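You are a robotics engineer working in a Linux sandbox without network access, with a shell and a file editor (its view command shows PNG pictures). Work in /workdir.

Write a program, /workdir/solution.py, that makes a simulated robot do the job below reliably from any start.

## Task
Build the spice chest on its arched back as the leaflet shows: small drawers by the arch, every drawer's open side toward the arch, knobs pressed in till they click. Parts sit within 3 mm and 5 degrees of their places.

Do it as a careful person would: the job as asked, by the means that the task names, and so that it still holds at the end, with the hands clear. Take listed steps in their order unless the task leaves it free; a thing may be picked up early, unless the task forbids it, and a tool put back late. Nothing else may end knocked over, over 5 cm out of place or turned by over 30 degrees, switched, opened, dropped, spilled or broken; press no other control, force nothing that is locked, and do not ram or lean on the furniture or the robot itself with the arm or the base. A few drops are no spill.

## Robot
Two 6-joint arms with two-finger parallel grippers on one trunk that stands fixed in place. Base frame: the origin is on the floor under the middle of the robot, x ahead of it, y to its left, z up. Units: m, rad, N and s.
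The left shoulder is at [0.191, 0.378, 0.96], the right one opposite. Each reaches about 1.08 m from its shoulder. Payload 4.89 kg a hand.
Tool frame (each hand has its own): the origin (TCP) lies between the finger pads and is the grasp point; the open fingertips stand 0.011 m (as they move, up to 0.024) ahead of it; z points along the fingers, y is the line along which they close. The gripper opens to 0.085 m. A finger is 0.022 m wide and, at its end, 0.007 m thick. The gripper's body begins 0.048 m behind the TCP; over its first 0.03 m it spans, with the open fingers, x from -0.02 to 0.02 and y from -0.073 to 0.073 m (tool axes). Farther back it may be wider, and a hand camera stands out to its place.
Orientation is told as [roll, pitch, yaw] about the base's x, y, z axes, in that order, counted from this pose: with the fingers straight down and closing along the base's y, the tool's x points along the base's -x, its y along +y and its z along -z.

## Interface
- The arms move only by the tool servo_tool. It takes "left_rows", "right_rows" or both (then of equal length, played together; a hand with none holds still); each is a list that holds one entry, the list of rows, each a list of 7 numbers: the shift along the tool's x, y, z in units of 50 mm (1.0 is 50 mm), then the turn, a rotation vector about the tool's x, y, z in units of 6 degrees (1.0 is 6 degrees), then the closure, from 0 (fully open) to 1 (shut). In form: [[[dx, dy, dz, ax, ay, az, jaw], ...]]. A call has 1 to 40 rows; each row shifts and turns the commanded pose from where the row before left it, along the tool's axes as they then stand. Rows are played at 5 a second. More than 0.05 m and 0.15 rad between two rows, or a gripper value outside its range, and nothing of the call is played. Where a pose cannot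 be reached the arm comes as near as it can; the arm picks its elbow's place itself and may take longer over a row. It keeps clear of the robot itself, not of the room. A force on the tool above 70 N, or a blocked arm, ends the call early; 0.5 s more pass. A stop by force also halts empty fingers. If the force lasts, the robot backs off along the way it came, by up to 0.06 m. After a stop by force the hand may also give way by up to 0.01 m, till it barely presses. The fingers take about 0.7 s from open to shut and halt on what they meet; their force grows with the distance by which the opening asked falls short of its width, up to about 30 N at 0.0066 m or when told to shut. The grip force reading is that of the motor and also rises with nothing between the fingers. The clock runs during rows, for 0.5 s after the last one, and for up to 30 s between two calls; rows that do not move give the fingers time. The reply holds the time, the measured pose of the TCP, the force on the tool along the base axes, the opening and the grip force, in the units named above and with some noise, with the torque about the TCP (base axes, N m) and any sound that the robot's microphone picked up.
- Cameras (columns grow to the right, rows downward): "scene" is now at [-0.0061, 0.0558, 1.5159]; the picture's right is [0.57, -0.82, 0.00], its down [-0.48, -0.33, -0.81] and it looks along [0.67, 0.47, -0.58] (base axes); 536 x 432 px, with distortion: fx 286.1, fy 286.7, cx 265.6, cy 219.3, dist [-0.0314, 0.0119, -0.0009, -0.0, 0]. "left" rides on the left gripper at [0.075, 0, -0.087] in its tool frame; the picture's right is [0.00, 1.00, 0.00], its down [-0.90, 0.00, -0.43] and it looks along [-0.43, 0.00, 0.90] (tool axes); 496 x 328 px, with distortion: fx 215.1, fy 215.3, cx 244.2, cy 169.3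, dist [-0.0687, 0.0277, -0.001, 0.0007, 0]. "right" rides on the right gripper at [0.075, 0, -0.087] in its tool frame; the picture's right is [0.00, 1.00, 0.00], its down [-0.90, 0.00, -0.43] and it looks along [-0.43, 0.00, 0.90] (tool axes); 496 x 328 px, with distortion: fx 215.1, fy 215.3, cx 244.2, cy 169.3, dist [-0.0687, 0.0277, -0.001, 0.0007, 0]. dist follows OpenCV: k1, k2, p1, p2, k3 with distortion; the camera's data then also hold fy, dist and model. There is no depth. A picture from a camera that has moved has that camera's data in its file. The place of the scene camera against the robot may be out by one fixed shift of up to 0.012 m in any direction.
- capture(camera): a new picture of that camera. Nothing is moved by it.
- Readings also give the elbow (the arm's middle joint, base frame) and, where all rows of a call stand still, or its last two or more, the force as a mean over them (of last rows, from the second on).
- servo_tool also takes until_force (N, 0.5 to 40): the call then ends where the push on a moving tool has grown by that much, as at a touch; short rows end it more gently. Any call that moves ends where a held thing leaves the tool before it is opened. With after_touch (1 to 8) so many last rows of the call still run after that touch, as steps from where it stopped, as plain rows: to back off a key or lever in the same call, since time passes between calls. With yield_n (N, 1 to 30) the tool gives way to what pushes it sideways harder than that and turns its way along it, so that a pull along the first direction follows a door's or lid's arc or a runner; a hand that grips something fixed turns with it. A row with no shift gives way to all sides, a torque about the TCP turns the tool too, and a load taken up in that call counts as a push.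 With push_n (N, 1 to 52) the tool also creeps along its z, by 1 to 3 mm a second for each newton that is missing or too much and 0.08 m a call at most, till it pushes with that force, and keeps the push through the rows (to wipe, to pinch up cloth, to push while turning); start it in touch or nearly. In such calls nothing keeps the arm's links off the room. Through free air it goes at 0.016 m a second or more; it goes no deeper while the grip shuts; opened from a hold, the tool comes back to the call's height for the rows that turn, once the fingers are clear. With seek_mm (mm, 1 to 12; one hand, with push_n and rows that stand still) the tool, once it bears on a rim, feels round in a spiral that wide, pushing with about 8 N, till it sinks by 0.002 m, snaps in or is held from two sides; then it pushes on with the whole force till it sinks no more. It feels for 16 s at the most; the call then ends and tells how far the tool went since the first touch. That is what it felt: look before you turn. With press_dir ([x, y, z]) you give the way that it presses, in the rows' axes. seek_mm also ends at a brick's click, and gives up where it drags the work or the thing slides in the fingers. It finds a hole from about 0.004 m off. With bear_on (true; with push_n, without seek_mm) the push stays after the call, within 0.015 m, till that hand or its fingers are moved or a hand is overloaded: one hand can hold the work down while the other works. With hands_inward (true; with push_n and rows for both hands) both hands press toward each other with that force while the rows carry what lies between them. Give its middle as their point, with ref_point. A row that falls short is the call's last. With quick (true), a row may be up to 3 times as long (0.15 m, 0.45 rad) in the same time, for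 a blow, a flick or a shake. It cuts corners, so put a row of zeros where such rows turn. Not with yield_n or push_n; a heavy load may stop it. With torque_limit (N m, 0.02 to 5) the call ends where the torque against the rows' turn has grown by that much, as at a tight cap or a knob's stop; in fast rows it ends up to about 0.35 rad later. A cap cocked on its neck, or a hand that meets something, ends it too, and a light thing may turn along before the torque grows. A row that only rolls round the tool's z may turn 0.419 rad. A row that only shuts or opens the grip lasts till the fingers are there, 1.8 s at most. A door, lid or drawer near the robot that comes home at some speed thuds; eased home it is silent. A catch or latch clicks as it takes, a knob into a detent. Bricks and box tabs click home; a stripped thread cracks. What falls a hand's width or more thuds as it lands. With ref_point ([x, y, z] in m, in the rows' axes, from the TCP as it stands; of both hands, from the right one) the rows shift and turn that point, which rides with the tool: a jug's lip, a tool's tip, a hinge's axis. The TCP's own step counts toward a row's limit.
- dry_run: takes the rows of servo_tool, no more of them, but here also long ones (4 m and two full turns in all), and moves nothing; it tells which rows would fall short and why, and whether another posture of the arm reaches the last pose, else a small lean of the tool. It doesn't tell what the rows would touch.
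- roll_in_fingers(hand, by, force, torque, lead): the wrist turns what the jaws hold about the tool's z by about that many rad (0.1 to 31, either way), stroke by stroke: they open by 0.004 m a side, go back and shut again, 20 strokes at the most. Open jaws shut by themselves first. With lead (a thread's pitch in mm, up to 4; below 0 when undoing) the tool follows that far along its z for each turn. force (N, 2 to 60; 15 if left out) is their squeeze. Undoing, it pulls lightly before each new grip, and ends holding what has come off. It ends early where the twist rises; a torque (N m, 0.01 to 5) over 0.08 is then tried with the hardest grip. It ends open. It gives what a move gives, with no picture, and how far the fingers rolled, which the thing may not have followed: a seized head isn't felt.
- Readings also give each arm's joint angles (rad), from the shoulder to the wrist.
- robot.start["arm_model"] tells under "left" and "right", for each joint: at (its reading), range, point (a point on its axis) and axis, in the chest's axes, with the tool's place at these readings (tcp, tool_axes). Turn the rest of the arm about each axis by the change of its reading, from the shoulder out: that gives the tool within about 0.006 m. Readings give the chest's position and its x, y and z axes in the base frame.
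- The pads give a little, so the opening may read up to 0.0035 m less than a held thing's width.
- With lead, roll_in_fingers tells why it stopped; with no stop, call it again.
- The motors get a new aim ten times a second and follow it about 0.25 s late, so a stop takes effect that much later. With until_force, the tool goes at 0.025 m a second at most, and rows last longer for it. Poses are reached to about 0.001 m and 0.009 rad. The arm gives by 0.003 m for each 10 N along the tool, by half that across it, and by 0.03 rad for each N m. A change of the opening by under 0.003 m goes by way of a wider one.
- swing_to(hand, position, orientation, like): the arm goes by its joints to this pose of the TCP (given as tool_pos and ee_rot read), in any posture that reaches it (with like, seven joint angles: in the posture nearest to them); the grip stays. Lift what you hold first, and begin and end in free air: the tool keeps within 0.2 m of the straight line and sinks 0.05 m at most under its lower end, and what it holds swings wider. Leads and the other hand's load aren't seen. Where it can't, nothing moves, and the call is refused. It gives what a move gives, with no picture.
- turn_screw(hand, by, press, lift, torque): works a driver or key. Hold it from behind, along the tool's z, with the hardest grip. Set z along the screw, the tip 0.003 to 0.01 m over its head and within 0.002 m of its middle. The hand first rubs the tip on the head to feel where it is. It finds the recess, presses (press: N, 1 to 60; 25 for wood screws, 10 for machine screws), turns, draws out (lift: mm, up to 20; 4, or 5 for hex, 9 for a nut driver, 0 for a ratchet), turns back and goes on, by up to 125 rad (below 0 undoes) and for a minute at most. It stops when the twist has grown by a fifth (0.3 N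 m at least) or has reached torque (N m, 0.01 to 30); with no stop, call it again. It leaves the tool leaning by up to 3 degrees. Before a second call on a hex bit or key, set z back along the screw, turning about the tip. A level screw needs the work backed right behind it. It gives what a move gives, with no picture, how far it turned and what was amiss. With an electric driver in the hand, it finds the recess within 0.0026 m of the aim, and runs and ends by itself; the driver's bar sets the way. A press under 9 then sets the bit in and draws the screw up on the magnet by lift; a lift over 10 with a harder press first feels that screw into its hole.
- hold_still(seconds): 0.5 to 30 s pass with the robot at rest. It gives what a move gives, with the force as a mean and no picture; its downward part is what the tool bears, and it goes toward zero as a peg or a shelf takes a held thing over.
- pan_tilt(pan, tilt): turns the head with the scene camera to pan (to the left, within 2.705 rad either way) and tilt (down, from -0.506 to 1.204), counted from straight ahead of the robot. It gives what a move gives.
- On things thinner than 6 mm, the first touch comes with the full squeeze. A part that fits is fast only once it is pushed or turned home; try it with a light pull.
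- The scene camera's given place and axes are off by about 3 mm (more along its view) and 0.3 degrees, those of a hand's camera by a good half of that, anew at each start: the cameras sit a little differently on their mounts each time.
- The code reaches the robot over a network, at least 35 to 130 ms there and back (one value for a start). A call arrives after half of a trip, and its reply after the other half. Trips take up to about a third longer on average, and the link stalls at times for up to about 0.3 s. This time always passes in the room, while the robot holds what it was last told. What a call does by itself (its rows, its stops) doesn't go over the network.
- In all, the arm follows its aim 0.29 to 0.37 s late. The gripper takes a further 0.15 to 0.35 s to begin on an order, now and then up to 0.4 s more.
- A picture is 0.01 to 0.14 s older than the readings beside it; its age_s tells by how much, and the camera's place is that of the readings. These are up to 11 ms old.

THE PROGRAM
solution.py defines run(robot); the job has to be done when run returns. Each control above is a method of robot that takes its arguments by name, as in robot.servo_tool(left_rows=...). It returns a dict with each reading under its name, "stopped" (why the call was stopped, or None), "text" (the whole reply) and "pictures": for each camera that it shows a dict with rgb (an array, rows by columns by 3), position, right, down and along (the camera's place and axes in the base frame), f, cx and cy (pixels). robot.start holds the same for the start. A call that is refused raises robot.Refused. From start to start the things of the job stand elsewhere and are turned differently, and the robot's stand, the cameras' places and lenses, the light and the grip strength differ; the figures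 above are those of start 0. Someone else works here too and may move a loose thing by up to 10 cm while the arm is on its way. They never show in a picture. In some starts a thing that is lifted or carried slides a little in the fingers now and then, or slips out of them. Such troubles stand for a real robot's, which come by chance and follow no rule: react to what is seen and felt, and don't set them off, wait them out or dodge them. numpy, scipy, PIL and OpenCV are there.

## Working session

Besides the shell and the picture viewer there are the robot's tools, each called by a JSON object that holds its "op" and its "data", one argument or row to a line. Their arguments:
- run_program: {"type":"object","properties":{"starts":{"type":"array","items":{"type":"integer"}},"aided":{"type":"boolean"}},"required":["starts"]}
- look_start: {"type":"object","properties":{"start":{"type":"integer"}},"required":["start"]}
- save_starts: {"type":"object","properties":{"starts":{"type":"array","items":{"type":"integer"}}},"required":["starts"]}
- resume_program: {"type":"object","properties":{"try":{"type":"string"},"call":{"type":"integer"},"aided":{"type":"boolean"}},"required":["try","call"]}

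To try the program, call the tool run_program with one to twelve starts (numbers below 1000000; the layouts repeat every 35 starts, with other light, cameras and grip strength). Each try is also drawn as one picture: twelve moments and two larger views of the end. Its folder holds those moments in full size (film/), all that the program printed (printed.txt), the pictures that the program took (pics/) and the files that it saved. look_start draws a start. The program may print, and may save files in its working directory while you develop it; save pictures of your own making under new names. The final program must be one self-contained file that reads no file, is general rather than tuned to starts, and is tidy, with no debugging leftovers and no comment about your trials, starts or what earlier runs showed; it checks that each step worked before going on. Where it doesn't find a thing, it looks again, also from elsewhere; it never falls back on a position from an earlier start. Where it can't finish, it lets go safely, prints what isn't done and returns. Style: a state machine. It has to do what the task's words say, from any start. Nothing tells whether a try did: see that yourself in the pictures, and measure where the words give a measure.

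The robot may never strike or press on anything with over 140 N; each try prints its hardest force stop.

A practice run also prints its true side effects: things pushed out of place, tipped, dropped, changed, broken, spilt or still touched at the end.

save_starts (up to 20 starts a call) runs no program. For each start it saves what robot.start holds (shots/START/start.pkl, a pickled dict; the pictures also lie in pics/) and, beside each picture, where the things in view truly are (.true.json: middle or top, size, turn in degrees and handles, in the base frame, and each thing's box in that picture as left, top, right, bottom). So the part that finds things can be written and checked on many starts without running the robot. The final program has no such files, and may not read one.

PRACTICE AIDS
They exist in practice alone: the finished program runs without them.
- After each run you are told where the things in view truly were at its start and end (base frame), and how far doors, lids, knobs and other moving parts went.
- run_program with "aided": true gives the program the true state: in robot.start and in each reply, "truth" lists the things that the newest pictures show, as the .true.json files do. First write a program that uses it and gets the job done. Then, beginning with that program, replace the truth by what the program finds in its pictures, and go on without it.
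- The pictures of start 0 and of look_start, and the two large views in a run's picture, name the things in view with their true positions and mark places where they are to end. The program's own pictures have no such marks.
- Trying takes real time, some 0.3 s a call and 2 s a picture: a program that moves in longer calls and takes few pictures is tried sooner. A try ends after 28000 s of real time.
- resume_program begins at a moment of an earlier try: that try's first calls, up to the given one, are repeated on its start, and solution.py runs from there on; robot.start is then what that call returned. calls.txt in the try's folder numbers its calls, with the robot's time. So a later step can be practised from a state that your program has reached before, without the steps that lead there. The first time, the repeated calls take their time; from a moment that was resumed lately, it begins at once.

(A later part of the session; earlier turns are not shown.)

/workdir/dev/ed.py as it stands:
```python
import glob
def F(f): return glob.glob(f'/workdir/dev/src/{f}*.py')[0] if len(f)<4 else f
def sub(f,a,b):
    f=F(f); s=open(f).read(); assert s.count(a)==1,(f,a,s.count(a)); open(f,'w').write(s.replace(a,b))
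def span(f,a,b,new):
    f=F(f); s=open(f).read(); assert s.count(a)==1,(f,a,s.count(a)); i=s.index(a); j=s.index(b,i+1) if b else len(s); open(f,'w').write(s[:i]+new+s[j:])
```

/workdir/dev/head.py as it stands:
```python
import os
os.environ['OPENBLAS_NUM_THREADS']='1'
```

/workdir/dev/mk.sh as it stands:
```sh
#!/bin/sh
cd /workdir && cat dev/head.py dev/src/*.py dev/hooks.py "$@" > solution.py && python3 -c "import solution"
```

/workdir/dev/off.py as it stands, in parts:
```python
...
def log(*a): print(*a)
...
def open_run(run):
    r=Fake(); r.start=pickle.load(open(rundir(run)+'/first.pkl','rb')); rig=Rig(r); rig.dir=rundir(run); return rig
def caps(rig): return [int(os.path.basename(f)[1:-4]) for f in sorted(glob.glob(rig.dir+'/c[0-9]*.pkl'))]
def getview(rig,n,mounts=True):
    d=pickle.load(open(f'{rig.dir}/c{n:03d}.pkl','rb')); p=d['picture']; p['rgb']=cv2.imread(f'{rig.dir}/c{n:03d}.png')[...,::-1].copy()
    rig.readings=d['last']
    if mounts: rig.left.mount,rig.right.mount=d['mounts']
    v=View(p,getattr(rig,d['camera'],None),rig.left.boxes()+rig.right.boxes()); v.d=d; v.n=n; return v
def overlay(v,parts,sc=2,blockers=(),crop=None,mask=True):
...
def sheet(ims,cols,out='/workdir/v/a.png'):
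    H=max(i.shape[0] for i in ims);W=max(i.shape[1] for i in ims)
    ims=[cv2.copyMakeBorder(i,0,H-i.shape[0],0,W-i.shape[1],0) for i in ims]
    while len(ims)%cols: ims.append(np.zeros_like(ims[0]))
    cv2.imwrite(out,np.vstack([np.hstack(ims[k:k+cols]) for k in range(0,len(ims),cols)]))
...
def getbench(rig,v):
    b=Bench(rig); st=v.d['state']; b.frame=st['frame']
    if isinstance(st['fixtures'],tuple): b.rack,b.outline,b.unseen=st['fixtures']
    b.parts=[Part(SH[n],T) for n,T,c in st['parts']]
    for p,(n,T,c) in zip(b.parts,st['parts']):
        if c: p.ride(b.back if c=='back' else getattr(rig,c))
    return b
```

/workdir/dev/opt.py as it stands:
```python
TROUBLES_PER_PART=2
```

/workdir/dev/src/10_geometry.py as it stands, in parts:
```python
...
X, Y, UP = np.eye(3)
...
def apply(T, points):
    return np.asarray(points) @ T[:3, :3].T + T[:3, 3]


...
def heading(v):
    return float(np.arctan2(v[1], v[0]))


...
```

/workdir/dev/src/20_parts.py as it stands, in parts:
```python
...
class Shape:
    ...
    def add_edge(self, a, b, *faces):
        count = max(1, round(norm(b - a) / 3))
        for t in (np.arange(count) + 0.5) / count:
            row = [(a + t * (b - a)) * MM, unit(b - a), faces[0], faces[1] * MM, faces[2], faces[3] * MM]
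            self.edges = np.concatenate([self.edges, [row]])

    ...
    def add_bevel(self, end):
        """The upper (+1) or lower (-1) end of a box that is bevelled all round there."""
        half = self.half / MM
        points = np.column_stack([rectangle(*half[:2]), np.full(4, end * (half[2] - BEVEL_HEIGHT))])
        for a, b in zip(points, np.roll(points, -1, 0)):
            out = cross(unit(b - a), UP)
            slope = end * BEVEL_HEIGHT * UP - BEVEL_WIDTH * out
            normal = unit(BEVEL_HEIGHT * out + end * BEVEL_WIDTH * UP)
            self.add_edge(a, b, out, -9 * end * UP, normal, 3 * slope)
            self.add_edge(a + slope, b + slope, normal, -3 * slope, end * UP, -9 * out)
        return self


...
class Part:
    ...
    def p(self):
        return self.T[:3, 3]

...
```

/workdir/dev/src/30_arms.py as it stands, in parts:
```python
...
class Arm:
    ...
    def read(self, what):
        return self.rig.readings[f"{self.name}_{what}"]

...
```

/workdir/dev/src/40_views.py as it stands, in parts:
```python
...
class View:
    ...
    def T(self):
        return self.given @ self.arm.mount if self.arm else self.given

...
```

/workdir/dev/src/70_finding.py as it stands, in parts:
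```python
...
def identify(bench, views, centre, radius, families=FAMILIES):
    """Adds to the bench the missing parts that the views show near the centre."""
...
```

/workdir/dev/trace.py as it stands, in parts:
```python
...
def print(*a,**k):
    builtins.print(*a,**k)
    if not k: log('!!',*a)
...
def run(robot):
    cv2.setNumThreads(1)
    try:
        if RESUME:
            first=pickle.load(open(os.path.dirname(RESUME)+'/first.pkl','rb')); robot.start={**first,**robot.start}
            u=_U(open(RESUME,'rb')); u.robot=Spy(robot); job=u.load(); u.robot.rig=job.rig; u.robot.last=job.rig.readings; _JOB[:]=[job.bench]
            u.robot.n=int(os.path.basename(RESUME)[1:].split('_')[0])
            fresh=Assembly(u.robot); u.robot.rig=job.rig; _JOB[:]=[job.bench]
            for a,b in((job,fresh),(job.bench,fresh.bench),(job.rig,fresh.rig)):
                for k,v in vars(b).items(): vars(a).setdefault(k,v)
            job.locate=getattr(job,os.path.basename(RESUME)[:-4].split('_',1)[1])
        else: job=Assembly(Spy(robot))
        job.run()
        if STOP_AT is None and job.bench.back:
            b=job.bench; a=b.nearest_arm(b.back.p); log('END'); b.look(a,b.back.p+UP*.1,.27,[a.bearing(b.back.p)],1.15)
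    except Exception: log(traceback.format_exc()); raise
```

{"op": "run_program", "data": {
  "starts": [1,2,4,5,11,13,15,16,17,19],
  "aided": true
}}

```text
start 1: the program crashed; ended at 46 s after 32 calls; force stops 0; side effects: none; picture: runs/017_start1/film.png
truly, at the start (base frame, m): arched chest back middle [0.89, -0.028, 0.75], turned -93.0 degrees; chest side middle [0.705, 0.212, 0.781], turned -180.0 degrees; chest side middle [0.75, 0.212, 0.781], turned -180.0 degrees; plain dovetailed board middle [0.795, 0.212, 0.781], turned -90.0 degrees; grooved dovetailed board middle [0.84, 0.212, 0.781], turned -90.0 degrees; chest shelf board middle [0.885, 0.212, 0.781], turned -90.0 degrees; chest divider middle [0.93, 0.257, 0.781], turned 0.0 degrees; chest divider middle [0.93, 0.167, 0.781], turned 0.0 degrees; wide spice drawer middle [0.697, -0.328, 0.775], turned -98.0 degrees; small spice drawer middle [0.694, -0.13, 0.775], turned -69.0 degrees; small spice drawer middle [0.863, -0.188, 0.775], turned -81.0 degrees; small spice drawer middle [0.698, -0.508, 0.775], turned -95.0 degrees; walnut drawer knob middle [0.991, -0.241, 0.755], turned -110.0 degrees; walnut drawer knob middle [0.953, -0.273, 0.755], turned -77.0 degrees; walnut drawer knob middle [0.859, -0.381, 0.755], turned -34.0 degrees; walnut drawer knob middle [0.936, -0.426, 0.755], turned -75.0 degrees
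truly, at the end (base frame, m): arched chest back middle [0.89, -0.028, 0.75], turned -93.0 degrees; chest side middle [0.705, 0.212, 0.781], turned -180.0 degrees; chest side middle [0.75, 0.212, 0.781], turned -180.0 degrees; plain dovetailed board middle [0.795, 0.212, 0.781], turned -90.0 degrees; grooved dovetailed board middle [0.84, 0.212, 0.781], turned -90.0 degrees; chest shelf board middle [0.885, 0.212, 0.781], turned -90.0 degrees; chest divider middle [0.93, 0.257, 0.781], turned 0.0 degrees; chest divider middle [0.93, 0.167, 0.781], turned 0.0 degrees; wide spice drawer middle [0.697, -0.328, 0.775], turned -98.0 degrees; small spice drawer middle [0.694, -0.13, 0.775], turned -69.0 degrees; small spice drawer middle [0.863, -0.188, 0.775], turned -81.0 degrees; small spice drawer middle [0.698, -0.508, 0.775], turned -95.0 degrees; walnut drawer knob middle [0.991, -0.241, 0.755], turned -110.0 degrees; walnut drawer knob middle [0.953, -0.273, 0.755], turned -77.0 degrees; walnut drawer knob middle [0.859, -0.381, 0.755], turned -34.0 degrees; walnut drawer knob middle [0.936, -0.426, 0.755], turned -75.0 degrees
Traceback (most recent call last):
  File "solution.py", line 1844, in run
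    job.run()
    ~~~~~~~^^
  File "solution.py", line 1286, in run
    state = state()
  File "solution.py", line 1798, in g
    r=f(self,*a,**k)
  File "solution.py", line 1377, in survey
    identify(bench, views, target, 0.22)
    ~~~~~~~~^^^^^^^^^^^^^^^^^^^^^^^^^^^^
  File "solution.py", line 1025, in identify
    for T in guesses(bench, shapes[0], closest(views, centre), centre, radius, count):
             ~~~~~~~^^^^^^^^^^^^^^^^^^^^^^^^^^^^^^^^^^^^^^^^^^^^^^^^^^^^^^^^^^^^^^^^^
  File "solution.py", line 990, in guesses
    return match_outline(shape, views, centre, radius, bench.z + height, count, taken)
  File "solution.py", line 929, in match_outline
    extent = norm(rim[:, :2]).max()
ValueError: zero-size array to reduction operation maximum which has no identity

start 2: the program crashed; ended at 50 s after 32 calls; force stops 0; side effects: none; picture: runs/017_start2/film.png
truly, at the start (base frame, m): arched chest back middle [0.892, -0.006, 0.75], turned -76.0 degrees; chest side middle [0.705, 0.262, 0.781], turned -180.0 degrees; chest side middle [0.75, 0.262, 0.781], turned -180.0 degrees; plain dovetailed board middle [0.795, 0.262, 0.781], turned -90.0 degrees; grooved dovetailed board middle [0.84, 0.262, 0.781], turned -90.0 degrees; chest shelf board middle [0.885, 0.262, 0.781], turned -90.0 degrees; chest divider middle [0.93, 0.307, 0.781], turned 0.0 degrees; chest divider middle [0.93, 0.217, 0.781], turned 0.0 degrees; wide spice drawer middle [0.707, -0.241, 0.775], turned -103.0 degrees; small spice drawer middle [0.807, -0.186, 0.775], turned -96.0 degrees; small spice drawer middle [0.823, -0.277, 0.775], turned 120.0 degrees; small spice drawer middle [0.824, -0.389, 0.775], turned -85.0 degrees; walnut drawer knob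 middle [0.95, -0.211, 0.755], turned -75.0 degrees; walnut drawer knob middle [0.952, -0.263, 0.755], turned -123.0 degrees; walnut drawer knob middle [0.907, -0.285, 0.767], turned -90.0 degrees; walnut drawer knob middle [0.888, -0.4, 0.755], turned -95.0 degrees
truly, at the end (base frame, m): arched chest back middle [0.892, -0.006, 0.75], turned -76.0 degrees; chest side middle [0.705, 0.262, 0.781], turned -180.0 degrees; chest side middle [0.75, 0.262, 0.781], turned -180.0 degrees; plain dovetailed board middle [0.795, 0.262, 0.781], turned -90.0 degrees; grooved dovetailed board middle [0.84, 0.262, 0.781], turned -90.0 degrees; chest shelf board middle [0.885, 0.262, 0.781], turned -90.0 degrees; chest divider middle [0.93, 0.307, 0.781], turned 0.0 degrees; chest divider middle [0.93, 0.217, 0.781], turned 0.0 degrees; wide spice drawer middle [0.707, -0.241, 0.775], turned -103.0 degrees; small spice drawer middle [0.807, -0.186, 0.775], turned -96.0 degrees; small spice drawer middle [0.823, -0.277, 0.775], turned 120.0 degrees; small spice drawer middle [0.824, -0.389, 0.775], turned -85.0 degrees; walnut drawer knob middle [0.95, -0.211, 0.755], turned -75.0 degrees; walnut drawer knob middle [0.952, -0.263, 0.755], turned -123.0 degrees; walnut drawer knob middle [0.907, -0.285, 0.767], turned -90.0 degrees
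Traceback (most recent call last):
  File "solution.py", line 1844, in run
    job.run()
    ~~~~~~~^^
  File "solution.py", line 1286, in run
    state = state()
  File "solution.py", line 1798, in g
    r=f(self,*a,**k)
  File "solution.py", line 1377, in survey
    identify(bench, views, target, 0.22)
    ~~~~~~~~^^^^^^^^^^^^^^^^^^^^^^^^^^^^
  File "solution.py", line 1025, in identify
    for T in guesses(bench, shapes[0], closest(views, centre), centre, radius, count):
             ~~~~~~~^^^^^^^^^^^^^^^^^^^^^^^^^^^^^^^^^^^^^^^^^^^^^^^^^^^^^^^^^^^^^^^^^
  File "solution.py", line 990, in guesses
    return match_outline(shape, views, centre, radius, bench.z + height, count, taken)
  File "solution.py", line 929, in match_outline
    extent = norm(rim[:, :2]).max()
ValueError: zero-size array to reduction operation maximum which has no identity

start 4: the program crashed; ended at 46 s after 30 calls; force stops 0; side effects: none; picture: runs/017_start4/film.png
truly, at the start (base frame, m): arched chest back middle [0.891, -0.047, 0.75], turned -90.0 degrees; chest side middle [0.705, 0.212, 0.781], turned -180.0 degrees; chest side middle [0.75, 0.212, 0.781], turned -180.0 degrees; plain dovetailed board middle [0.795, 0.212, 0.781], turned -90.0 degrees; grooved dovetailed board middle [0.84, 0.212, 0.781], turned -90.0 degrees; chest shelf board middle [0.885, 0.212, 0.781], turned -90.0 degrees; chest divider middle [0.93, 0.257, 0.781], turned 0.0 degrees; chest divider middle [0.93, 0.167, 0.781], turned 0.0 degrees; wide spice drawer middle [0.711, -0.362, 0.775], turned -69.0 degrees; small spice drawer middle [0.732, -0.154, 0.775], turned -66.0 degrees; small spice drawer middle [0.839, -0.262, 0.775], turned 80.0 degrees; small spice drawer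 middle [0.822, -0.435, 0.775], turned 107.0 degrees; walnut drawer knob middle [0.973, -0.192, 0.755], turned -170.0 degrees; walnut drawer knob middle [0.926, -0.31, 0.767], turned -97.0 degrees; walnut drawer knob middle [0.96, -0.337, 0.755], turned -121.0 degrees; walnut drawer knob middle [0.988, -0.416, 0.755], turned 93.0 degrees
truly, at the end (base frame, m): arched chest back middle [0.891, -0.047, 0.75], turned -90.0 degrees; chest side middle [0.705, 0.212, 0.781], turned -180.0 degrees; chest side middle [0.75, 0.212, 0.781], turned -180.0 degrees; plain dovetailed board middle [0.795, 0.212, 0.781], turned -90.0 degrees; grooved dovetailed board middle [0.84, 0.212, 0.781], turned -90.0 degrees; chest shelf board middle [0.885, 0.212, 0.781], turned -90.0 degrees; chest divider middle [0.93, 0.257, 0.781], turned 0.0 degrees; chest divider middle [0.93, 0.167, 0.781], turned 0.0 degrees; wide spice drawer middle [0.711, -0.362, 0.775], turned -69.0 degrees; small spice drawer middle [0.732, -0.154, 0.775], turned -66.0 degrees; small spice drawer middle [0.839, -0.262, 0.775], turned 80.0 degrees; small spice drawer middle [0.822, -0.435, 0.775], turned 107.0 degrees; walnut drawer knob middle [0.973, -0.192, 0.755], turned -170.0 degrees; walnut drawer knob middle [0.926, -0.31, 0.767], turned -97.0 degrees; walnut drawer knob middle [0.96, -0.337, 0.755], turned -121.0 degrees; walnut drawer knob middle [0.988, -0.416, 0.755], turned 93.0 degrees
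Traceback (most recent call last):
  File "solution.py", line 1844, in run
    job.run()
    ~~~~~~~^^
  File "solution.py", line 1286, in run
    state = state()
  File "solution.py", line 1798, in g
    r=f(self,*a,**k)
  File "solution.py", line 1377, in survey
    identify(bench, views, target, 0.22)
    ~~~~~~~~^^^^^^^^^^^^^^^^^^^^^^^^^^^^
  File "solution.py", line 1025, in identify
    for T in guesses(bench, shapes[0], closest(views, centre), centre, radius, count):
             ~~~~~~~^^^^^^^^^^^^^^^^^^^^^^^^^^^^^^^^^^^^^^^^^^^^^^^^^^^^^^^^^^^^^^^^^
  File "solution.py", line 990, in guesses
    return match_outline(shape, views, centre, radius, bench.z + height, count, taken)
  File "solution.py", line 929, in match_outline
    extent = norm(rim[:, :2]).max()
ValueError: zero-size array to reduction operation maximum which has no identity

start 5: the program crashed; ended at 43 s after 30 calls; force stops 0; side effects: none; picture: runs/017_start5/film.png
truly, at the start (base frame, m): arched chest back middle [0.847, -0.048, 0.75], turned -107.0 degrees; chest side middle [0.655, 0.212, 0.781], turned -180.0 degrees; chest side middle [0.7, 0.212, 0.781], turned -180.0 degrees; plain dovetailed board middle [0.745, 0.212, 0.781], turned -90.0 degrees; grooved dovetailed board middle [0.79, 0.212, 0.781], turned -90.0 degrees; chest shelf board middle [0.835, 0.212, 0.781], turned -90.0 degrees; chest divider middle [0.88, 0.257, 0.781], turned 0.0 degrees; chest divider middle [0.88, 0.167, 0.781], turned 0.0 degrees; wide spice drawer middle [0.652, -0.294, 0.775], turned 85.0 degrees; small spice drawer middle [0.738, -0.224, 0.775], turned -101.0 degrees; small spice drawer middle [0.759, -0.328, 0.775], turned 37.0 degrees; small spice drawer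 middle [0.792, -0.502, 0.775], turned -67.0 degrees; walnut drawer knob middle [0.839, -0.243, 0.767], turned -89.0 degrees; walnut drawer knob middle [0.923, -0.278, 0.755], turned -89.0 degrees; walnut drawer knob middle [0.901, -0.335, 0.755], turned 170.0 degrees; walnut drawer knob middle [0.894, -0.462, 0.755], turned 43.0 degrees
truly, at the end (base frame, m): arched chest back middle [0.847, -0.048, 0.75], turned -107.0 degrees; chest side middle [0.655, 0.212, 0.781], turned -180.0 degrees; chest side middle [0.7, 0.212, 0.781], turned -180.0 degrees; plain dovetailed board middle [0.745, 0.212, 0.781], turned -90.0 degrees; grooved dovetailed board middle [0.79, 0.212, 0.781], turned -90.0 degrees; chest shelf board middle [0.835, 0.212, 0.781], turned -90.0 degrees; chest divider middle [0.88, 0.257, 0.781], turned 0.0 degrees; chest divider middle [0.88, 0.167, 0.781], turned 0.0 degrees; wide spice drawer middle [0.652, -0.294, 0.775], turned 85.0 degrees; small spice drawer middle [0.738, -0.224, 0.775], turned -101.0 degrees; small spice drawer middle [0.759, -0.328, 0.775], turned 37.0 degrees; small spice drawer middle [0.792, -0.502, 0.775], turned -67.0 degrees; walnut drawer knob middle [0.839, -0.243, 0.767], turned -89.0 degrees; walnut drawer knob middle [0.923, -0.278, 0.755], turned -89.0 degrees; walnut drawer knob middle [0.901, -0.335, 0.755], turned 170.0 degrees; walnut drawer knob middle [0.894, -0.462, 0.755], turned 43.0 degrees
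Traceback (most recent call last):
  File "solution.py", line 1844, in run
    job.run()
    ~~~~~~~^^
  File "solution.py", line 1286, in run
    state = state()
  File "solution.py", line 1798, in g
    r=f(self,*a,**k)
  File "solution.py", line 1377, in survey
    identify(bench, views, target, 0.22)
    ~~~~~~~~^^^^^^^^^^^^^^^^^^^^^^^^^^^^
  File "solution.py", line 1025, in identify
    for T in guesses(bench, shapes[0], closest(views, centre), centre, radius, count):
             ~~~~~~~^^^^^^^^^^^^^^^^^^^^^^^^^^^^^^^^^^^^^^^^^^^^^^^^^^^^^^^^^^^^^^^^^
  File "solution.py", line 990, in guesses
    return match_outline(shape, views, centre, radius, bench.z + height, count, taken)
  File "solution.py", line 929, in match_outline
    extent = norm(rim[:, :2]).max()
ValueError: zero-size array to reduction operation maximum which has no identity

start 11: the program crashed; ended at 47 s after 32 calls; force stops 0; side effects: none; picture: runs/017_start11/film.png
truly, at the start (base frame, m): arched chest back middle [0.83, 0.011, 0.75], turned -72.0 degrees; chest side middle [0.655, 0.262, 0.781], turned -180.0 degrees; chest side middle [0.7, 0.262, 0.781], turned -180.0 degrees; plain dovetailed board middle [0.745, 0.262, 0.781], turned -90.0 degrees; grooved dovetailed board middle [0.79, 0.262, 0.781], turned -90.0 degrees; chest shelf board middle [0.835, 0.262, 0.781], turned -90.0 degrees; chest divider middle [0.88, 0.307, 0.781], turned 0.0 degrees; chest divider middle [0.88, 0.217, 0.781], turned 0.0 degrees; wide spice drawer middle [0.646, -0.266, 0.775], turned -95.0 degrees; small spice drawer middle [0.632, -0.119, 0.775], turned -87.0 degrees; small spice drawer middle [0.739, -0.231, 0.775], turned 106.0 degrees; small spice drawer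 middle [0.744, -0.347, 0.775], turned 174.0 degrees; walnut drawer knob middle [0.932, -0.18, 0.755], turned -148.0 degrees; walnut drawer knob middle [0.838, -0.195, 0.755], turned -96.0 degrees; walnut drawer knob middle [0.818, -0.271, 0.755], turned -87.0 degrees; walnut drawer knob middle [0.912, -0.391, 0.755], turned 52.0 degrees
truly, at the end (base frame, m): arched chest back middle [0.83, 0.011, 0.75], turned -72.0 degrees; chest side middle [0.655, 0.262, 0.781], turned -180.0 degrees; chest side middle [0.7, 0.262, 0.781], turned -180.0 degrees; plain dovetailed board middle [0.745, 0.262, 0.781], turned -90.0 degrees; grooved dovetailed board middle [0.79, 0.262, 0.781], turned -90.0 degrees; chest shelf board middle [0.835, 0.262, 0.781], turned -90.0 degrees; chest divider middle [0.88, 0.307, 0.781], turned 0.0 degrees; chest divider middle [0.88, 0.217, 0.781], turned 0.0 degrees; wide spice drawer middle [0.646, -0.266, 0.775], turned -95.0 degrees; small spice drawer middle [0.632, -0.119, 0.775], turned -87.0 degrees; small spice drawer middle [0.739, -0.231, 0.775], turned 106.0 degrees; small spice drawer middle [0.744, -0.347, 0.775], turned 174.0 degrees; walnut drawer knob middle [0.932, -0.18, 0.755], turned -148.0 degrees; walnut drawer knob middle [0.838, -0.195, 0.755], turned -96.0 degrees; walnut drawer knob middle [0.818, -0.271, 0.755], turned -87.0 degrees; walnut drawer knob middle [0.912, -0.391, 0.755], turned 52.0 degrees
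Traceback (most recent call last):
  File "solution.py", line 1844, in run
    job.run()
    ~~~~~~~^^
  File "solution.py", line 1286, in run
    state = state()
  File "solution.py", line 1798, in g
    r=f(self,*a,**k)
  File "solution.py", line 1377, in survey
    identify(bench, views, target, 0.22)
    ~~~~~~~~^^^^^^^^^^^^^^^^^^^^^^^^^^^^
  File "solution.py", line 1025, in identify
    for T in guesses(bench, shapes[0], closest(views, centre), centre, radius, count):
             ~~~~~~~^^^^^^^^^^^^^^^^^^^^^^^^^^^^^^^^^^^^^^^^^^^^^^^^^^^^^^^^^^^^^^^^^
  File "solution.py", line 990, in guesses
    return match_outline(shape, views, centre, radius, bench.z + height, count, taken)
  File "solution.py", line 929, in match_outline
    extent = norm(rim[:, :2]).max()
ValueError: zero-size array to reduction operation maximum which has no identity

start 13: the program crashed; ended at 48 s after 32 calls; force stops 0; side effects: none; picture: runs/017_start13/film.png
truly, at the start (base frame, m): arched chest back middle [0.827, 0.027, 0.75], turned -84.0 degrees; chest side middle [0.655, 0.262, 0.781], turned -180.0 degrees; chest side middle [0.7, 0.262, 0.781], turned -180.0 degrees; plain dovetailed board middle [0.745, 0.262, 0.781], turned -90.0 degrees; grooved dovetailed board middle [0.79, 0.262, 0.781], turned -90.0 degrees; chest shelf board middle [0.835, 0.262, 0.781], turned -90.0 degrees; chest divider middle [0.88, 0.307, 0.781], turned 0.0 degrees; chest divider middle [0.88, 0.217, 0.781], turned 0.0 degrees; wide spice drawer middle [0.66, -0.3, 0.775], turned -96.0 degrees; small spice drawer middle [0.73, -0.142, 0.775], turned 158.0 degrees; small spice drawer middle [0.767, -0.227, 0.775], turned -159.0 degrees; small spice drawer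 middle [0.789, -0.436, 0.775], turned 155.0 degrees; walnut drawer knob middle [0.851, -0.135, 0.755], turned 24.0 degrees; walnut drawer knob middle [0.924, -0.232, 0.755], turned -173.0 degrees; walnut drawer knob middle [0.938, -0.291, 0.755], turned -83.0 degrees; walnut drawer knob middle [0.906, -0.33, 0.755], turned 109.0 degrees
truly, at the end (base frame, m): arched chest back middle [0.827, 0.027, 0.75], turned -84.0 degrees; chest side middle [0.655, 0.262, 0.781], turned -180.0 degrees; chest side middle [0.7, 0.262, 0.781], turned -180.0 degrees; plain dovetailed board middle [0.745, 0.262, 0.781], turned -90.0 degrees; grooved dovetailed board middle [0.79, 0.262, 0.781], turned -90.0 degrees; chest shelf board middle [0.835, 0.262, 0.781], turned -90.0 degrees; chest divider middle [0.88, 0.307, 0.781], turned 0.0 degrees; chest divider middle [0.88, 0.217, 0.781], turned 0.0 degrees; wide spice drawer middle [0.66, -0.3, 0.775], turned -96.0 degrees; small spice drawer middle [0.73, -0.142, 0.775], turned 158.0 degrees; small spice drawer middle [0.767, -0.227, 0.775], turned -159.0 degrees; small spice drawer middle [0.789, -0.436, 0.775], turned 155.0 degrees; walnut drawer knob middle [0.851, -0.135, 0.755], turned 24.0 degrees; walnut drawer knob middle [0.924, -0.232, 0.755], turned -173.0 degrees; walnut drawer knob middle [0.938, -0.291, 0.755], turned -83.0 degrees; walnut drawer knob middle [0.906, -0.33, 0.755], turned 109.0 degrees
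Traceback (most recent call last):
  File "solution.py", line 1844, in run
    job.run()
    ~~~~~~~^^
  File "solution.py", line 1286, in run
    state = state()
  File "solution.py", line 1798, in g
    r=f(self,*a,**k)
  File "solution.py", line 1377, in survey
    identify(bench, views, target, 0.22)
    ~~~~~~~~^^^^^^^^^^^^^^^^^^^^^^^^^^^^
  File "solution.py", line 1025, in identify
    for T in guesses(bench, shapes[0], closest(views, centre), centre, radius, count):
             ~~~~~~~^^^^^^^^^^^^^^^^^^^^^^^^^^^^^^^^^^^^^^^^^^^^^^^^^^^^^^^^^^^^^^^^^
  File "solution.py", line 990, in guesses
    return match_outline(shape, views, centre, radius, bench.z + height, count, taken)
  File "solution.py", line 929, in match_outline
    extent = norm(rim[:, :2]).max()
ValueError: zero-size array to reduction operation maximum which has no identity

start 15: the program crashed; ended at 44 s after 30 calls; force stops 0; side effects: none; picture: runs/017_start15/film.png
truly, at the start (base frame, m): arched chest back middle [0.802, 0.062, 0.75], turned -78.0 degrees; chest side middle [0.655, 0.312, 0.781], turned -180.0 degrees; chest side middle [0.7, 0.312, 0.781], turned -180.0 degrees; plain dovetailed board middle [0.745, 0.312, 0.781], turned -90.0 degrees; grooved dovetailed board middle [0.79, 0.312, 0.781], turned -90.0 degrees; chest shelf board middle [0.835, 0.312, 0.781], turned -90.0 degrees; chest divider middle [0.88, 0.357, 0.781], turned 0.0 degrees; chest divider middle [0.88, 0.267, 0.781], turned 0.0 degrees; wide spice drawer middle [0.685, -0.239, 0.775], turned -93.0 degrees; small spice drawer middle [0.786, -0.134, 0.775], turned -83.0 degrees; small spice drawer middle [0.776, -0.218, 0.775], turned 92.0 degrees; small spice drawer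 middle [0.773, -0.323, 0.775], turned -78.0 degrees; walnut drawer knob middle [0.941, -0.1, 0.755], turned 50.0 degrees; walnut drawer knob middle [0.945, -0.191, 0.755], turned 7.0 degrees; walnut drawer knob middle [0.958, -0.237, 0.755], turned -112.0 degrees; walnut drawer knob middle [0.93, -0.33, 0.755], turned 44.0 degrees
truly, at the end (base frame, m): arched chest back middle [0.802, 0.062, 0.75], turned -78.0 degrees; chest side middle [0.655, 0.312, 0.781], turned -180.0 degrees; chest side middle [0.7, 0.312, 0.781], turned -180.0 degrees; plain dovetailed board middle [0.745, 0.312, 0.781], turned -90.0 degrees; grooved dovetailed board middle [0.79, 0.312, 0.781], turned -90.0 degrees; chest shelf board middle [0.835, 0.312, 0.781], turned -90.0 degrees; chest divider middle [0.88, 0.357, 0.781], turned 0.0 degrees; chest divider middle [0.88, 0.267, 0.781], turned 0.0 degrees; wide spice drawer middle [0.685, -0.239, 0.775], turned -93.0 degrees; small spice drawer middle [0.786, -0.134, 0.775], turned -83.0 degrees; small spice drawer middle [0.776, -0.218, 0.775], turned 92.0 degrees; small spice drawer middle [0.773, -0.323, 0.775], turned -78.0 degrees; walnut drawer knob middle [0.941, -0.1, 0.755], turned 50.0 degrees; walnut drawer knob middle [0.945, -0.191, 0.755], turned 7.0 degrees; walnut drawer knob middle [0.958, -0.237, 0.755], turned -112.0 degrees; knob block middle [0.857, -0.212, 0.751], turned -90.0 degrees
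Traceback (most recent call last):
  File "solution.py", line 1844, in run
    job.run()
    ~~~~~~~^^
  File "solution.py", line 1286, in run
    state = state()
  File "solution.py", line 1798, in g
    r=f(self,*a,**k)
  File "solution.py", line 1377, in survey
    identify(bench, views, target, 0.22)
    ~~~~~~~~^^^^^^^^^^^^^^^^^^^^^^^^^^^^
  File "solution.py", line 1025, in identify
    for T in guesses(bench, shapes[0], closest(views, centre), centre, radius, count):
             ~~~~~~~^^^^^^^^^^^^^^^^^^^^^^^^^^^^^^^^^^^^^^^^^^^^^^^^^^^^^^^^^^^^^^^^^
  File "solution.py", line 990, in guesses
    return match_outline(shape, views, centre, radius, bench.z + height, count, taken)
  File "solution.py", line 929, in match_outline
    extent = norm(rim[:, :2]).max()
ValueError: zero-size array to reduction operation maximum which has no identity

start 16: the program crashed; ended at 47 s after 32 calls; force stops 0; side effects: none; picture: runs/017_start16/film.png
truly, at the start (base frame, m): arched chest back middle [0.799, 0.009, 0.75], turned -78.0 degrees; chest side middle [0.655, 0.262, 0.781], turned -180.0 degrees; chest side middle [0.7, 0.262, 0.781], turned -180.0 degrees; plain dovetailed board middle [0.745, 0.262, 0.781], turned -90.0 degrees; grooved dovetailed board middle [0.79, 0.262, 0.781], turned -90.0 degrees; chest shelf board middle [0.835, 0.262, 0.781], turned -90.0 degrees; chest divider middle [0.88, 0.307, 0.781], turned 0.0 degrees; chest divider middle [0.88, 0.217, 0.781], turned 0.0 degrees; wide spice drawer middle [0.656, -0.288, 0.775], turned -103.0 degrees; small spice drawer middle [0.758, -0.161, 0.775], turned -92.0 degrees; small spice drawer middle [0.76, -0.267, 0.775], turned -22.0 degrees; small spice drawer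 middle [0.816, -0.389, 0.775], turned -100.0 degrees; walnut drawer knob middle [0.943, -0.124, 0.755], turned 97.0 degrees; walnut drawer knob middle [0.895, -0.205, 0.755], turned 26.0 degrees; walnut drawer knob middle [0.915, -0.277, 0.755], turned 82.0 degrees; walnut drawer knob middle [0.958, -0.331, 0.755], turned -90.0 degrees
truly, at the end (base frame, m): arched chest back middle [0.799, 0.009, 0.75], turned -78.0 degrees; chest side middle [0.655, 0.262, 0.781], turned -180.0 degrees; chest side middle [0.7, 0.262, 0.781], turned -180.0 degrees; plain dovetailed board middle [0.745, 0.262, 0.781], turned -90.0 degrees; grooved dovetailed board middle [0.79, 0.262, 0.781], turned -90.0 degrees; chest shelf board middle [0.835, 0.262, 0.781], turned -90.0 degrees; chest divider middle [0.88, 0.307, 0.781], turned 0.0 degrees; chest divider middle [0.88, 0.217, 0.781], turned 0.0 degrees; wide spice drawer middle [0.656, -0.288, 0.775], turned -103.0 degrees; small spice drawer middle [0.758, -0.161, 0.775], turned -92.0 degrees; small spice drawer middle [0.76, -0.267, 0.775], turned -22.0 degrees; small spice drawer middle [0.816, -0.389, 0.775], turned -100.0 degrees; walnut drawer knob middle [0.943, -0.124, 0.755], turned 97.0 degrees; walnut drawer knob middle [0.895, -0.205, 0.755], turned 26.0 degrees; walnut drawer knob middle [0.915, -0.277, 0.755], turned 82.0 degrees; walnut drawer knob middle [0.958, -0.331, 0.755], turned -90.0 degrees
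Traceback (most recent call last):
  File "solution.py", line 1844, in run
    job.run()
    ~~~~~~~^^
  File "solution.py", line 1286, in run
    state = state()
  File "solution.py", line 1798, in g
    r=f(self,*a,**k)
  File "solution.py", line 1377, in survey
    identify(bench, views, target, 0.22)
    ~~~~~~~~^^^^^^^^^^^^^^^^^^^^^^^^^^^^
  File "solution.py", line 1025, in identify
    for T in guesses(bench, shapes[0], closest(views, centre), centre, radius, count):
             ~~~~~~~^^^^^^^^^^^^^^^^^^^^^^^^^^^^^^^^^^^^^^^^^^^^^^^^^^^^^^^^^^^^^^^^^
  File "solution.py", line 990, in guesses
    return match_outline(shape, views, centre, radius, bench.z + height, count, taken)
  File "solution.py", line 929, in match_outline
    extent = norm(rim[:, :2]).max()
ValueError: zero-size array to reduction operation maximum which has no identity

start 17: the program crashed; ended at 47 s after 32 calls; force stops 0; side effects: none; picture: runs/017_start17/film.png
truly, at the start (base frame, m): arched chest back middle [0.834, 0.003, 0.75], turned 13.0 degrees; chest side middle [0.705, 0.262, 0.781], turned -180.0 degrees; chest side middle [0.75, 0.262, 0.781], turned -180.0 degrees; plain dovetailed board middle [0.795, 0.262, 0.781], turned -90.0 degrees; grooved dovetailed board middle [0.84, 0.262, 0.781], turned -90.0 degrees; chest shelf board middle [0.885, 0.262, 0.781], turned -90.0 degrees; chest divider middle [0.93, 0.307, 0.781], turned 0.0 degrees; chest divider middle [0.93, 0.217, 0.781], turned 0.0 degrees; wide spice drawer middle [0.713, -0.277, 0.775], turned 75.0 degrees; small spice drawer middle [0.84, -0.185, 0.775], turned -21.0 degrees; small spice drawer middle [0.873, -0.266, 0.775], turned 96.0 degrees; small spice drawer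 middle [0.851, -0.403, 0.775], turned -77.0 degrees; walnut drawer knob middle [0.907, -0.147, 0.755], turned -13.0 degrees; walnut drawer knob middle [0.962, -0.201, 0.767], turned -90.0 degrees; walnut drawer knob middle [1.019, -0.257, 0.755], turned 40.0 degrees; walnut drawer knob middle [0.944, -0.378, 0.755], turned -50.0 degrees
truly, at the end (base frame, m): arched chest back middle [0.834, 0.003, 0.75], turned 13.0 degrees; chest side middle [0.705, 0.262, 0.781], turned -180.0 degrees; chest side middle [0.75, 0.262, 0.781], turned -180.0 degrees; plain dovetailed board middle [0.795, 0.262, 0.781], turned -90.0 degrees; grooved dovetailed board middle [0.84, 0.262, 0.781], turned -90.0 degrees; chest shelf board middle [0.885, 0.262, 0.781], turned -90.0 degrees; chest divider middle [0.93, 0.307, 0.781], turned 0.0 degrees; chest divider middle [0.93, 0.217, 0.781], turned 0.0 degrees; wide spice drawer middle [0.713, -0.277, 0.775], turned 75.0 degrees; small spice drawer middle [0.84, -0.185, 0.775], turned -21.0 degrees; small spice drawer middle [0.873, -0.266, 0.775], turned 96.0 degrees; small spice drawer middle [0.851, -0.403, 0.775], turned -77.0 degrees; walnut drawer knob middle [0.962, -0.201, 0.767], turned -90.0 degrees; walnut drawer knob middle [1.019, -0.257, 0.755], turned 40.0 degrees; walnut drawer knob middle [0.944, -0.378, 0.755], turned -50.0 degrees; leaflet middle [1.176, 0.021, 0.873], turned -84.0 degrees
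Traceback (most recent call last):
  File "solution.py", line 1844, in run
    job.run()
    ~~~~~~~^^
  File "solution.py", line 1286, in run
    state = state()
  File "solution.py", line 1798, in g
    r=f(self,*a,**k)
  File "solution.py", line 1377, in survey
    identify(bench, views, target, 0.22)
    ~~~~~~~~^^^^^^^^^^^^^^^^^^^^^^^^^^^^
  File "solution.py", line 1025, in identify
    for T in guesses(bench, shapes[0], closest(views, centre), centre, radius, count):
             ~~~~~~~^^^^^^^^^^^^^^^^^^^^^^^^^^^^^^^^^^^^^^^^^^^^^^^^^^^^^^^^^^^^^^^^^
  File "solution.py", line 990, in guesses
    return match_outline(shape, views, centre, radius, bench.z + height, count, taken)
  File "solution.py", line 929, in match_outline
    extent = norm(rim[:, :2]).max()
ValueError: zero-size array to reduction operation maximum which has no identity

start 19: the program crashed; ended at 47 s after 32 calls; force stops 0; side effects: none; picture: runs/017_start19/film.png
truly, at the start (base frame, m): arched chest back middle [0.861, 0.063, 0.75], turned 4.0 degrees; chest side middle [0.705, 0.312, 0.781], turned -180.0 degrees; chest side middle [0.75, 0.312, 0.781], turned -180.0 degrees; plain dovetailed board middle [0.795, 0.312, 0.781], turned -90.0 degrees; grooved dovetailed board middle [0.84, 0.312, 0.781], turned -90.0 degrees; chest shelf board middle [0.885, 0.312, 0.781], turned -90.0 degrees; chest divider middle [0.93, 0.357, 0.781], turned 0.0 degrees; chest divider middle [0.93, 0.267, 0.781], turned 0.0 degrees; wide spice drawer middle [0.694, -0.114, 0.775], turned -84.0 degrees; small spice drawer middle [0.816, -0.135, 0.775], turned -160.0 degrees; small spice drawer middle [0.795, -0.245, 0.775], turned 61.0 degrees; small spice drawer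 middle [0.777, -0.355, 0.775], turned 173.0 degrees; walnut drawer knob middle [0.949, -0.101, 0.755], turned 52.0 degrees; walnut drawer knob middle [0.989, -0.234, 0.755], turned 36.0 degrees; walnut drawer knob middle [0.962, -0.283, 0.755], turned 31.0 degrees; walnut drawer knob middle [0.94, -0.326, 0.755], turned 20.0 degrees
truly, at the end (base frame, m): arched chest back middle [0.861, 0.063, 0.75], turned 4.0 degrees; chest side middle [0.705, 0.312, 0.781], turned -180.0 degrees; chest side middle [0.75, 0.312, 0.781], turned -180.0 degrees; plain dovetailed board middle [0.795, 0.312, 0.781], turned -90.0 degrees; grooved dovetailed board middle [0.84, 0.312, 0.781], turned -90.0 degrees; chest shelf board middle [0.885, 0.312, 0.781], turned -90.0 degrees; chest divider middle [0.93, 0.357, 0.781], turned 0.0 degrees; chest divider middle [0.93, 0.267, 0.781], turned 0.0 degrees; wide spice drawer middle [0.694, -0.114, 0.775], turned -84.0 degrees; small spice drawer middle [0.816, -0.135, 0.775], turned -160.0 degrees; small spice drawer middle [0.795, -0.245, 0.775], turned 61.0 degrees; small spice drawer middle [0.777, -0.355, 0.775], turned 173.0 degrees; walnut drawer knob middle [0.949, -0.101, 0.755], turned 52.0 degrees; walnut drawer knob middle [0.989, -0.234, 0.755], turned 36.0 degrees; walnut drawer knob middle [0.962, -0.283, 0.755], turned 31.0 degrees; walnut drawer knob middle [0.94, -0.326, 0.755], turned 20.0 degrees
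Traceback (most recent call last):
  File "solution.py", line 1844, in run
    job.run()
    ~~~~~~~^^
  File "solution.py", line 1286, in run
    state = state()
  File "solution.py", line 1798, in g
    r=f(self,*a,**k)
  File "solution.py", line 1377, in survey
    identify(bench, views, target, 0.22)
    ~~~~~~~~^^^^^^^^^^^^^^^^^^^^^^^^^^^^
  File "solution.py", line 1025, in identify
    for T in guesses(bench, shapes[0], closest(views, centre), centre, radius, count):
             ~~~~~~~^^^^^^^^^^^^^^^^^^^^^^^^^^^^^^^^^^^^^^^^^^^^^^^^^^^^^^^^^^^^^^^^^
  File "solution.py", line 990, in guesses
    return match_outline(shape, views, centre, radius, bench.z + height, count, taken)
  File "solution.py", line 929, in match_outline
    extent = norm(rim[:, :2]).max()
ValueError: zero-size array to reduction operation maximum which has no identity
```

```bash
cd /workdir && python3 - <<'E'
exec(open('dev/ed.py').read())
sub('20','self.add_edge(a + slope, b + slope, normal, -3 * slope, end * UP, -9 * out)','self.add_edge(a + slope, b + slope, end * UP, -9 * out, normal, -3 * slope)')
sub('/workdir/dev/trace.py',"except Exception: log(traceback.format_exc()); raise","except Exception as e: log(traceback.format_exc()); builtins.print('CRASH',repr(e))")
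E
cat > dev/smoke.py <<'E'
exec(open('/workdir/dev/off.py').read())
for d in sys.argv[1:] or ['017_start1']:
    rig=open_run(d.split('/')[-1]); ns=caps(rig); vs=[getview(rig,n) for n in ns[11:14]]; b=getbench(rig,vs[0])
    identify(b,vs,apply(b.frame,(0,.25,.08)),.22)
    ps=sorted(b.parts[1:],key=lambda p:p.p[0])
    print(d,[(p.shape.name[:5],round(np.degrees(heading(p.T[:3,0])))) for p in ps])
E
python3 dev/smoke.py runs/017*; dev/mk.sh dev/trace.py dev/opt.py
```

```text
runs/017_start1 [('side', 90), ('groov', 90), ('plain', 90), ('shelf', -90), ('divid', 90), ('divid', 90)]
runs/017_start11 [('side', -90), ('side', 90), ('plain', 90), ('groov', 90), ('shelf', -90), ('divid', 90), ('divid', 90)]
runs/017_start13 [('side', 90), ('side', 90), ('groov', 90), ('shelf', -90), ('divid', 90), ('divid', 90)]
runs/017_start15 [('side', 90), ('side', 90), ('plain', 90), ('groov', 90), ('shelf', -90), ('divid', 90), ('divid', 90)]
runs/017_start16 [('side', 90), ('side', 90), ('plain', 90), ('groov', 90), ('shelf', -90), ('divid', 90), ('divid', 90)]
runs/017_start17 [('side', 90), ('side', 90), ('plain', 90), ('groov', 90), ('shelf', -90), ('divid', 90), ('divid', 90)]
runs/017_start19 [('side', 90), ('side', 90), ('plain', 90), ('groov', 90), ('shelf', -90), ('divid', 90), ('divid', 90)]
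runs/017_start2 [('side', 90), ('groov', -90), ('plain', 90), ('shelf', -90), ('divid', 90), ('divid', 90)]
runs/017_start4 [('side', 90), ('plain', 90), ('groov', 90), ('shelf', -90), ('divid', 90), ('divid', 90)]
runs/017_start5 [('side', 90), ('plain', 90), ('groov', 90), ('shelf', -90), ('divid', 90), ('divid', 90)]
```

```bash
cd /workdir && cat > dev/t.py <<'E'
exec(open('/workdir/dev/off.py').read())
ims=[]
for d in ['017_start2','017_start11']:
    rig=open_run(d); ns=caps(rig); vs=[getview(rig,n) for n in ns[11:14]]; b=getbench(rig,vs[0])
    identify(b,vs,apply(b.frame,(0,.25,.08)),.22)
    ims+=[overlay(v,[],sc=1.25) for v in vs]
sheet(ims,3)
E
python3 dev/t.py
```

```text
(no output)
```

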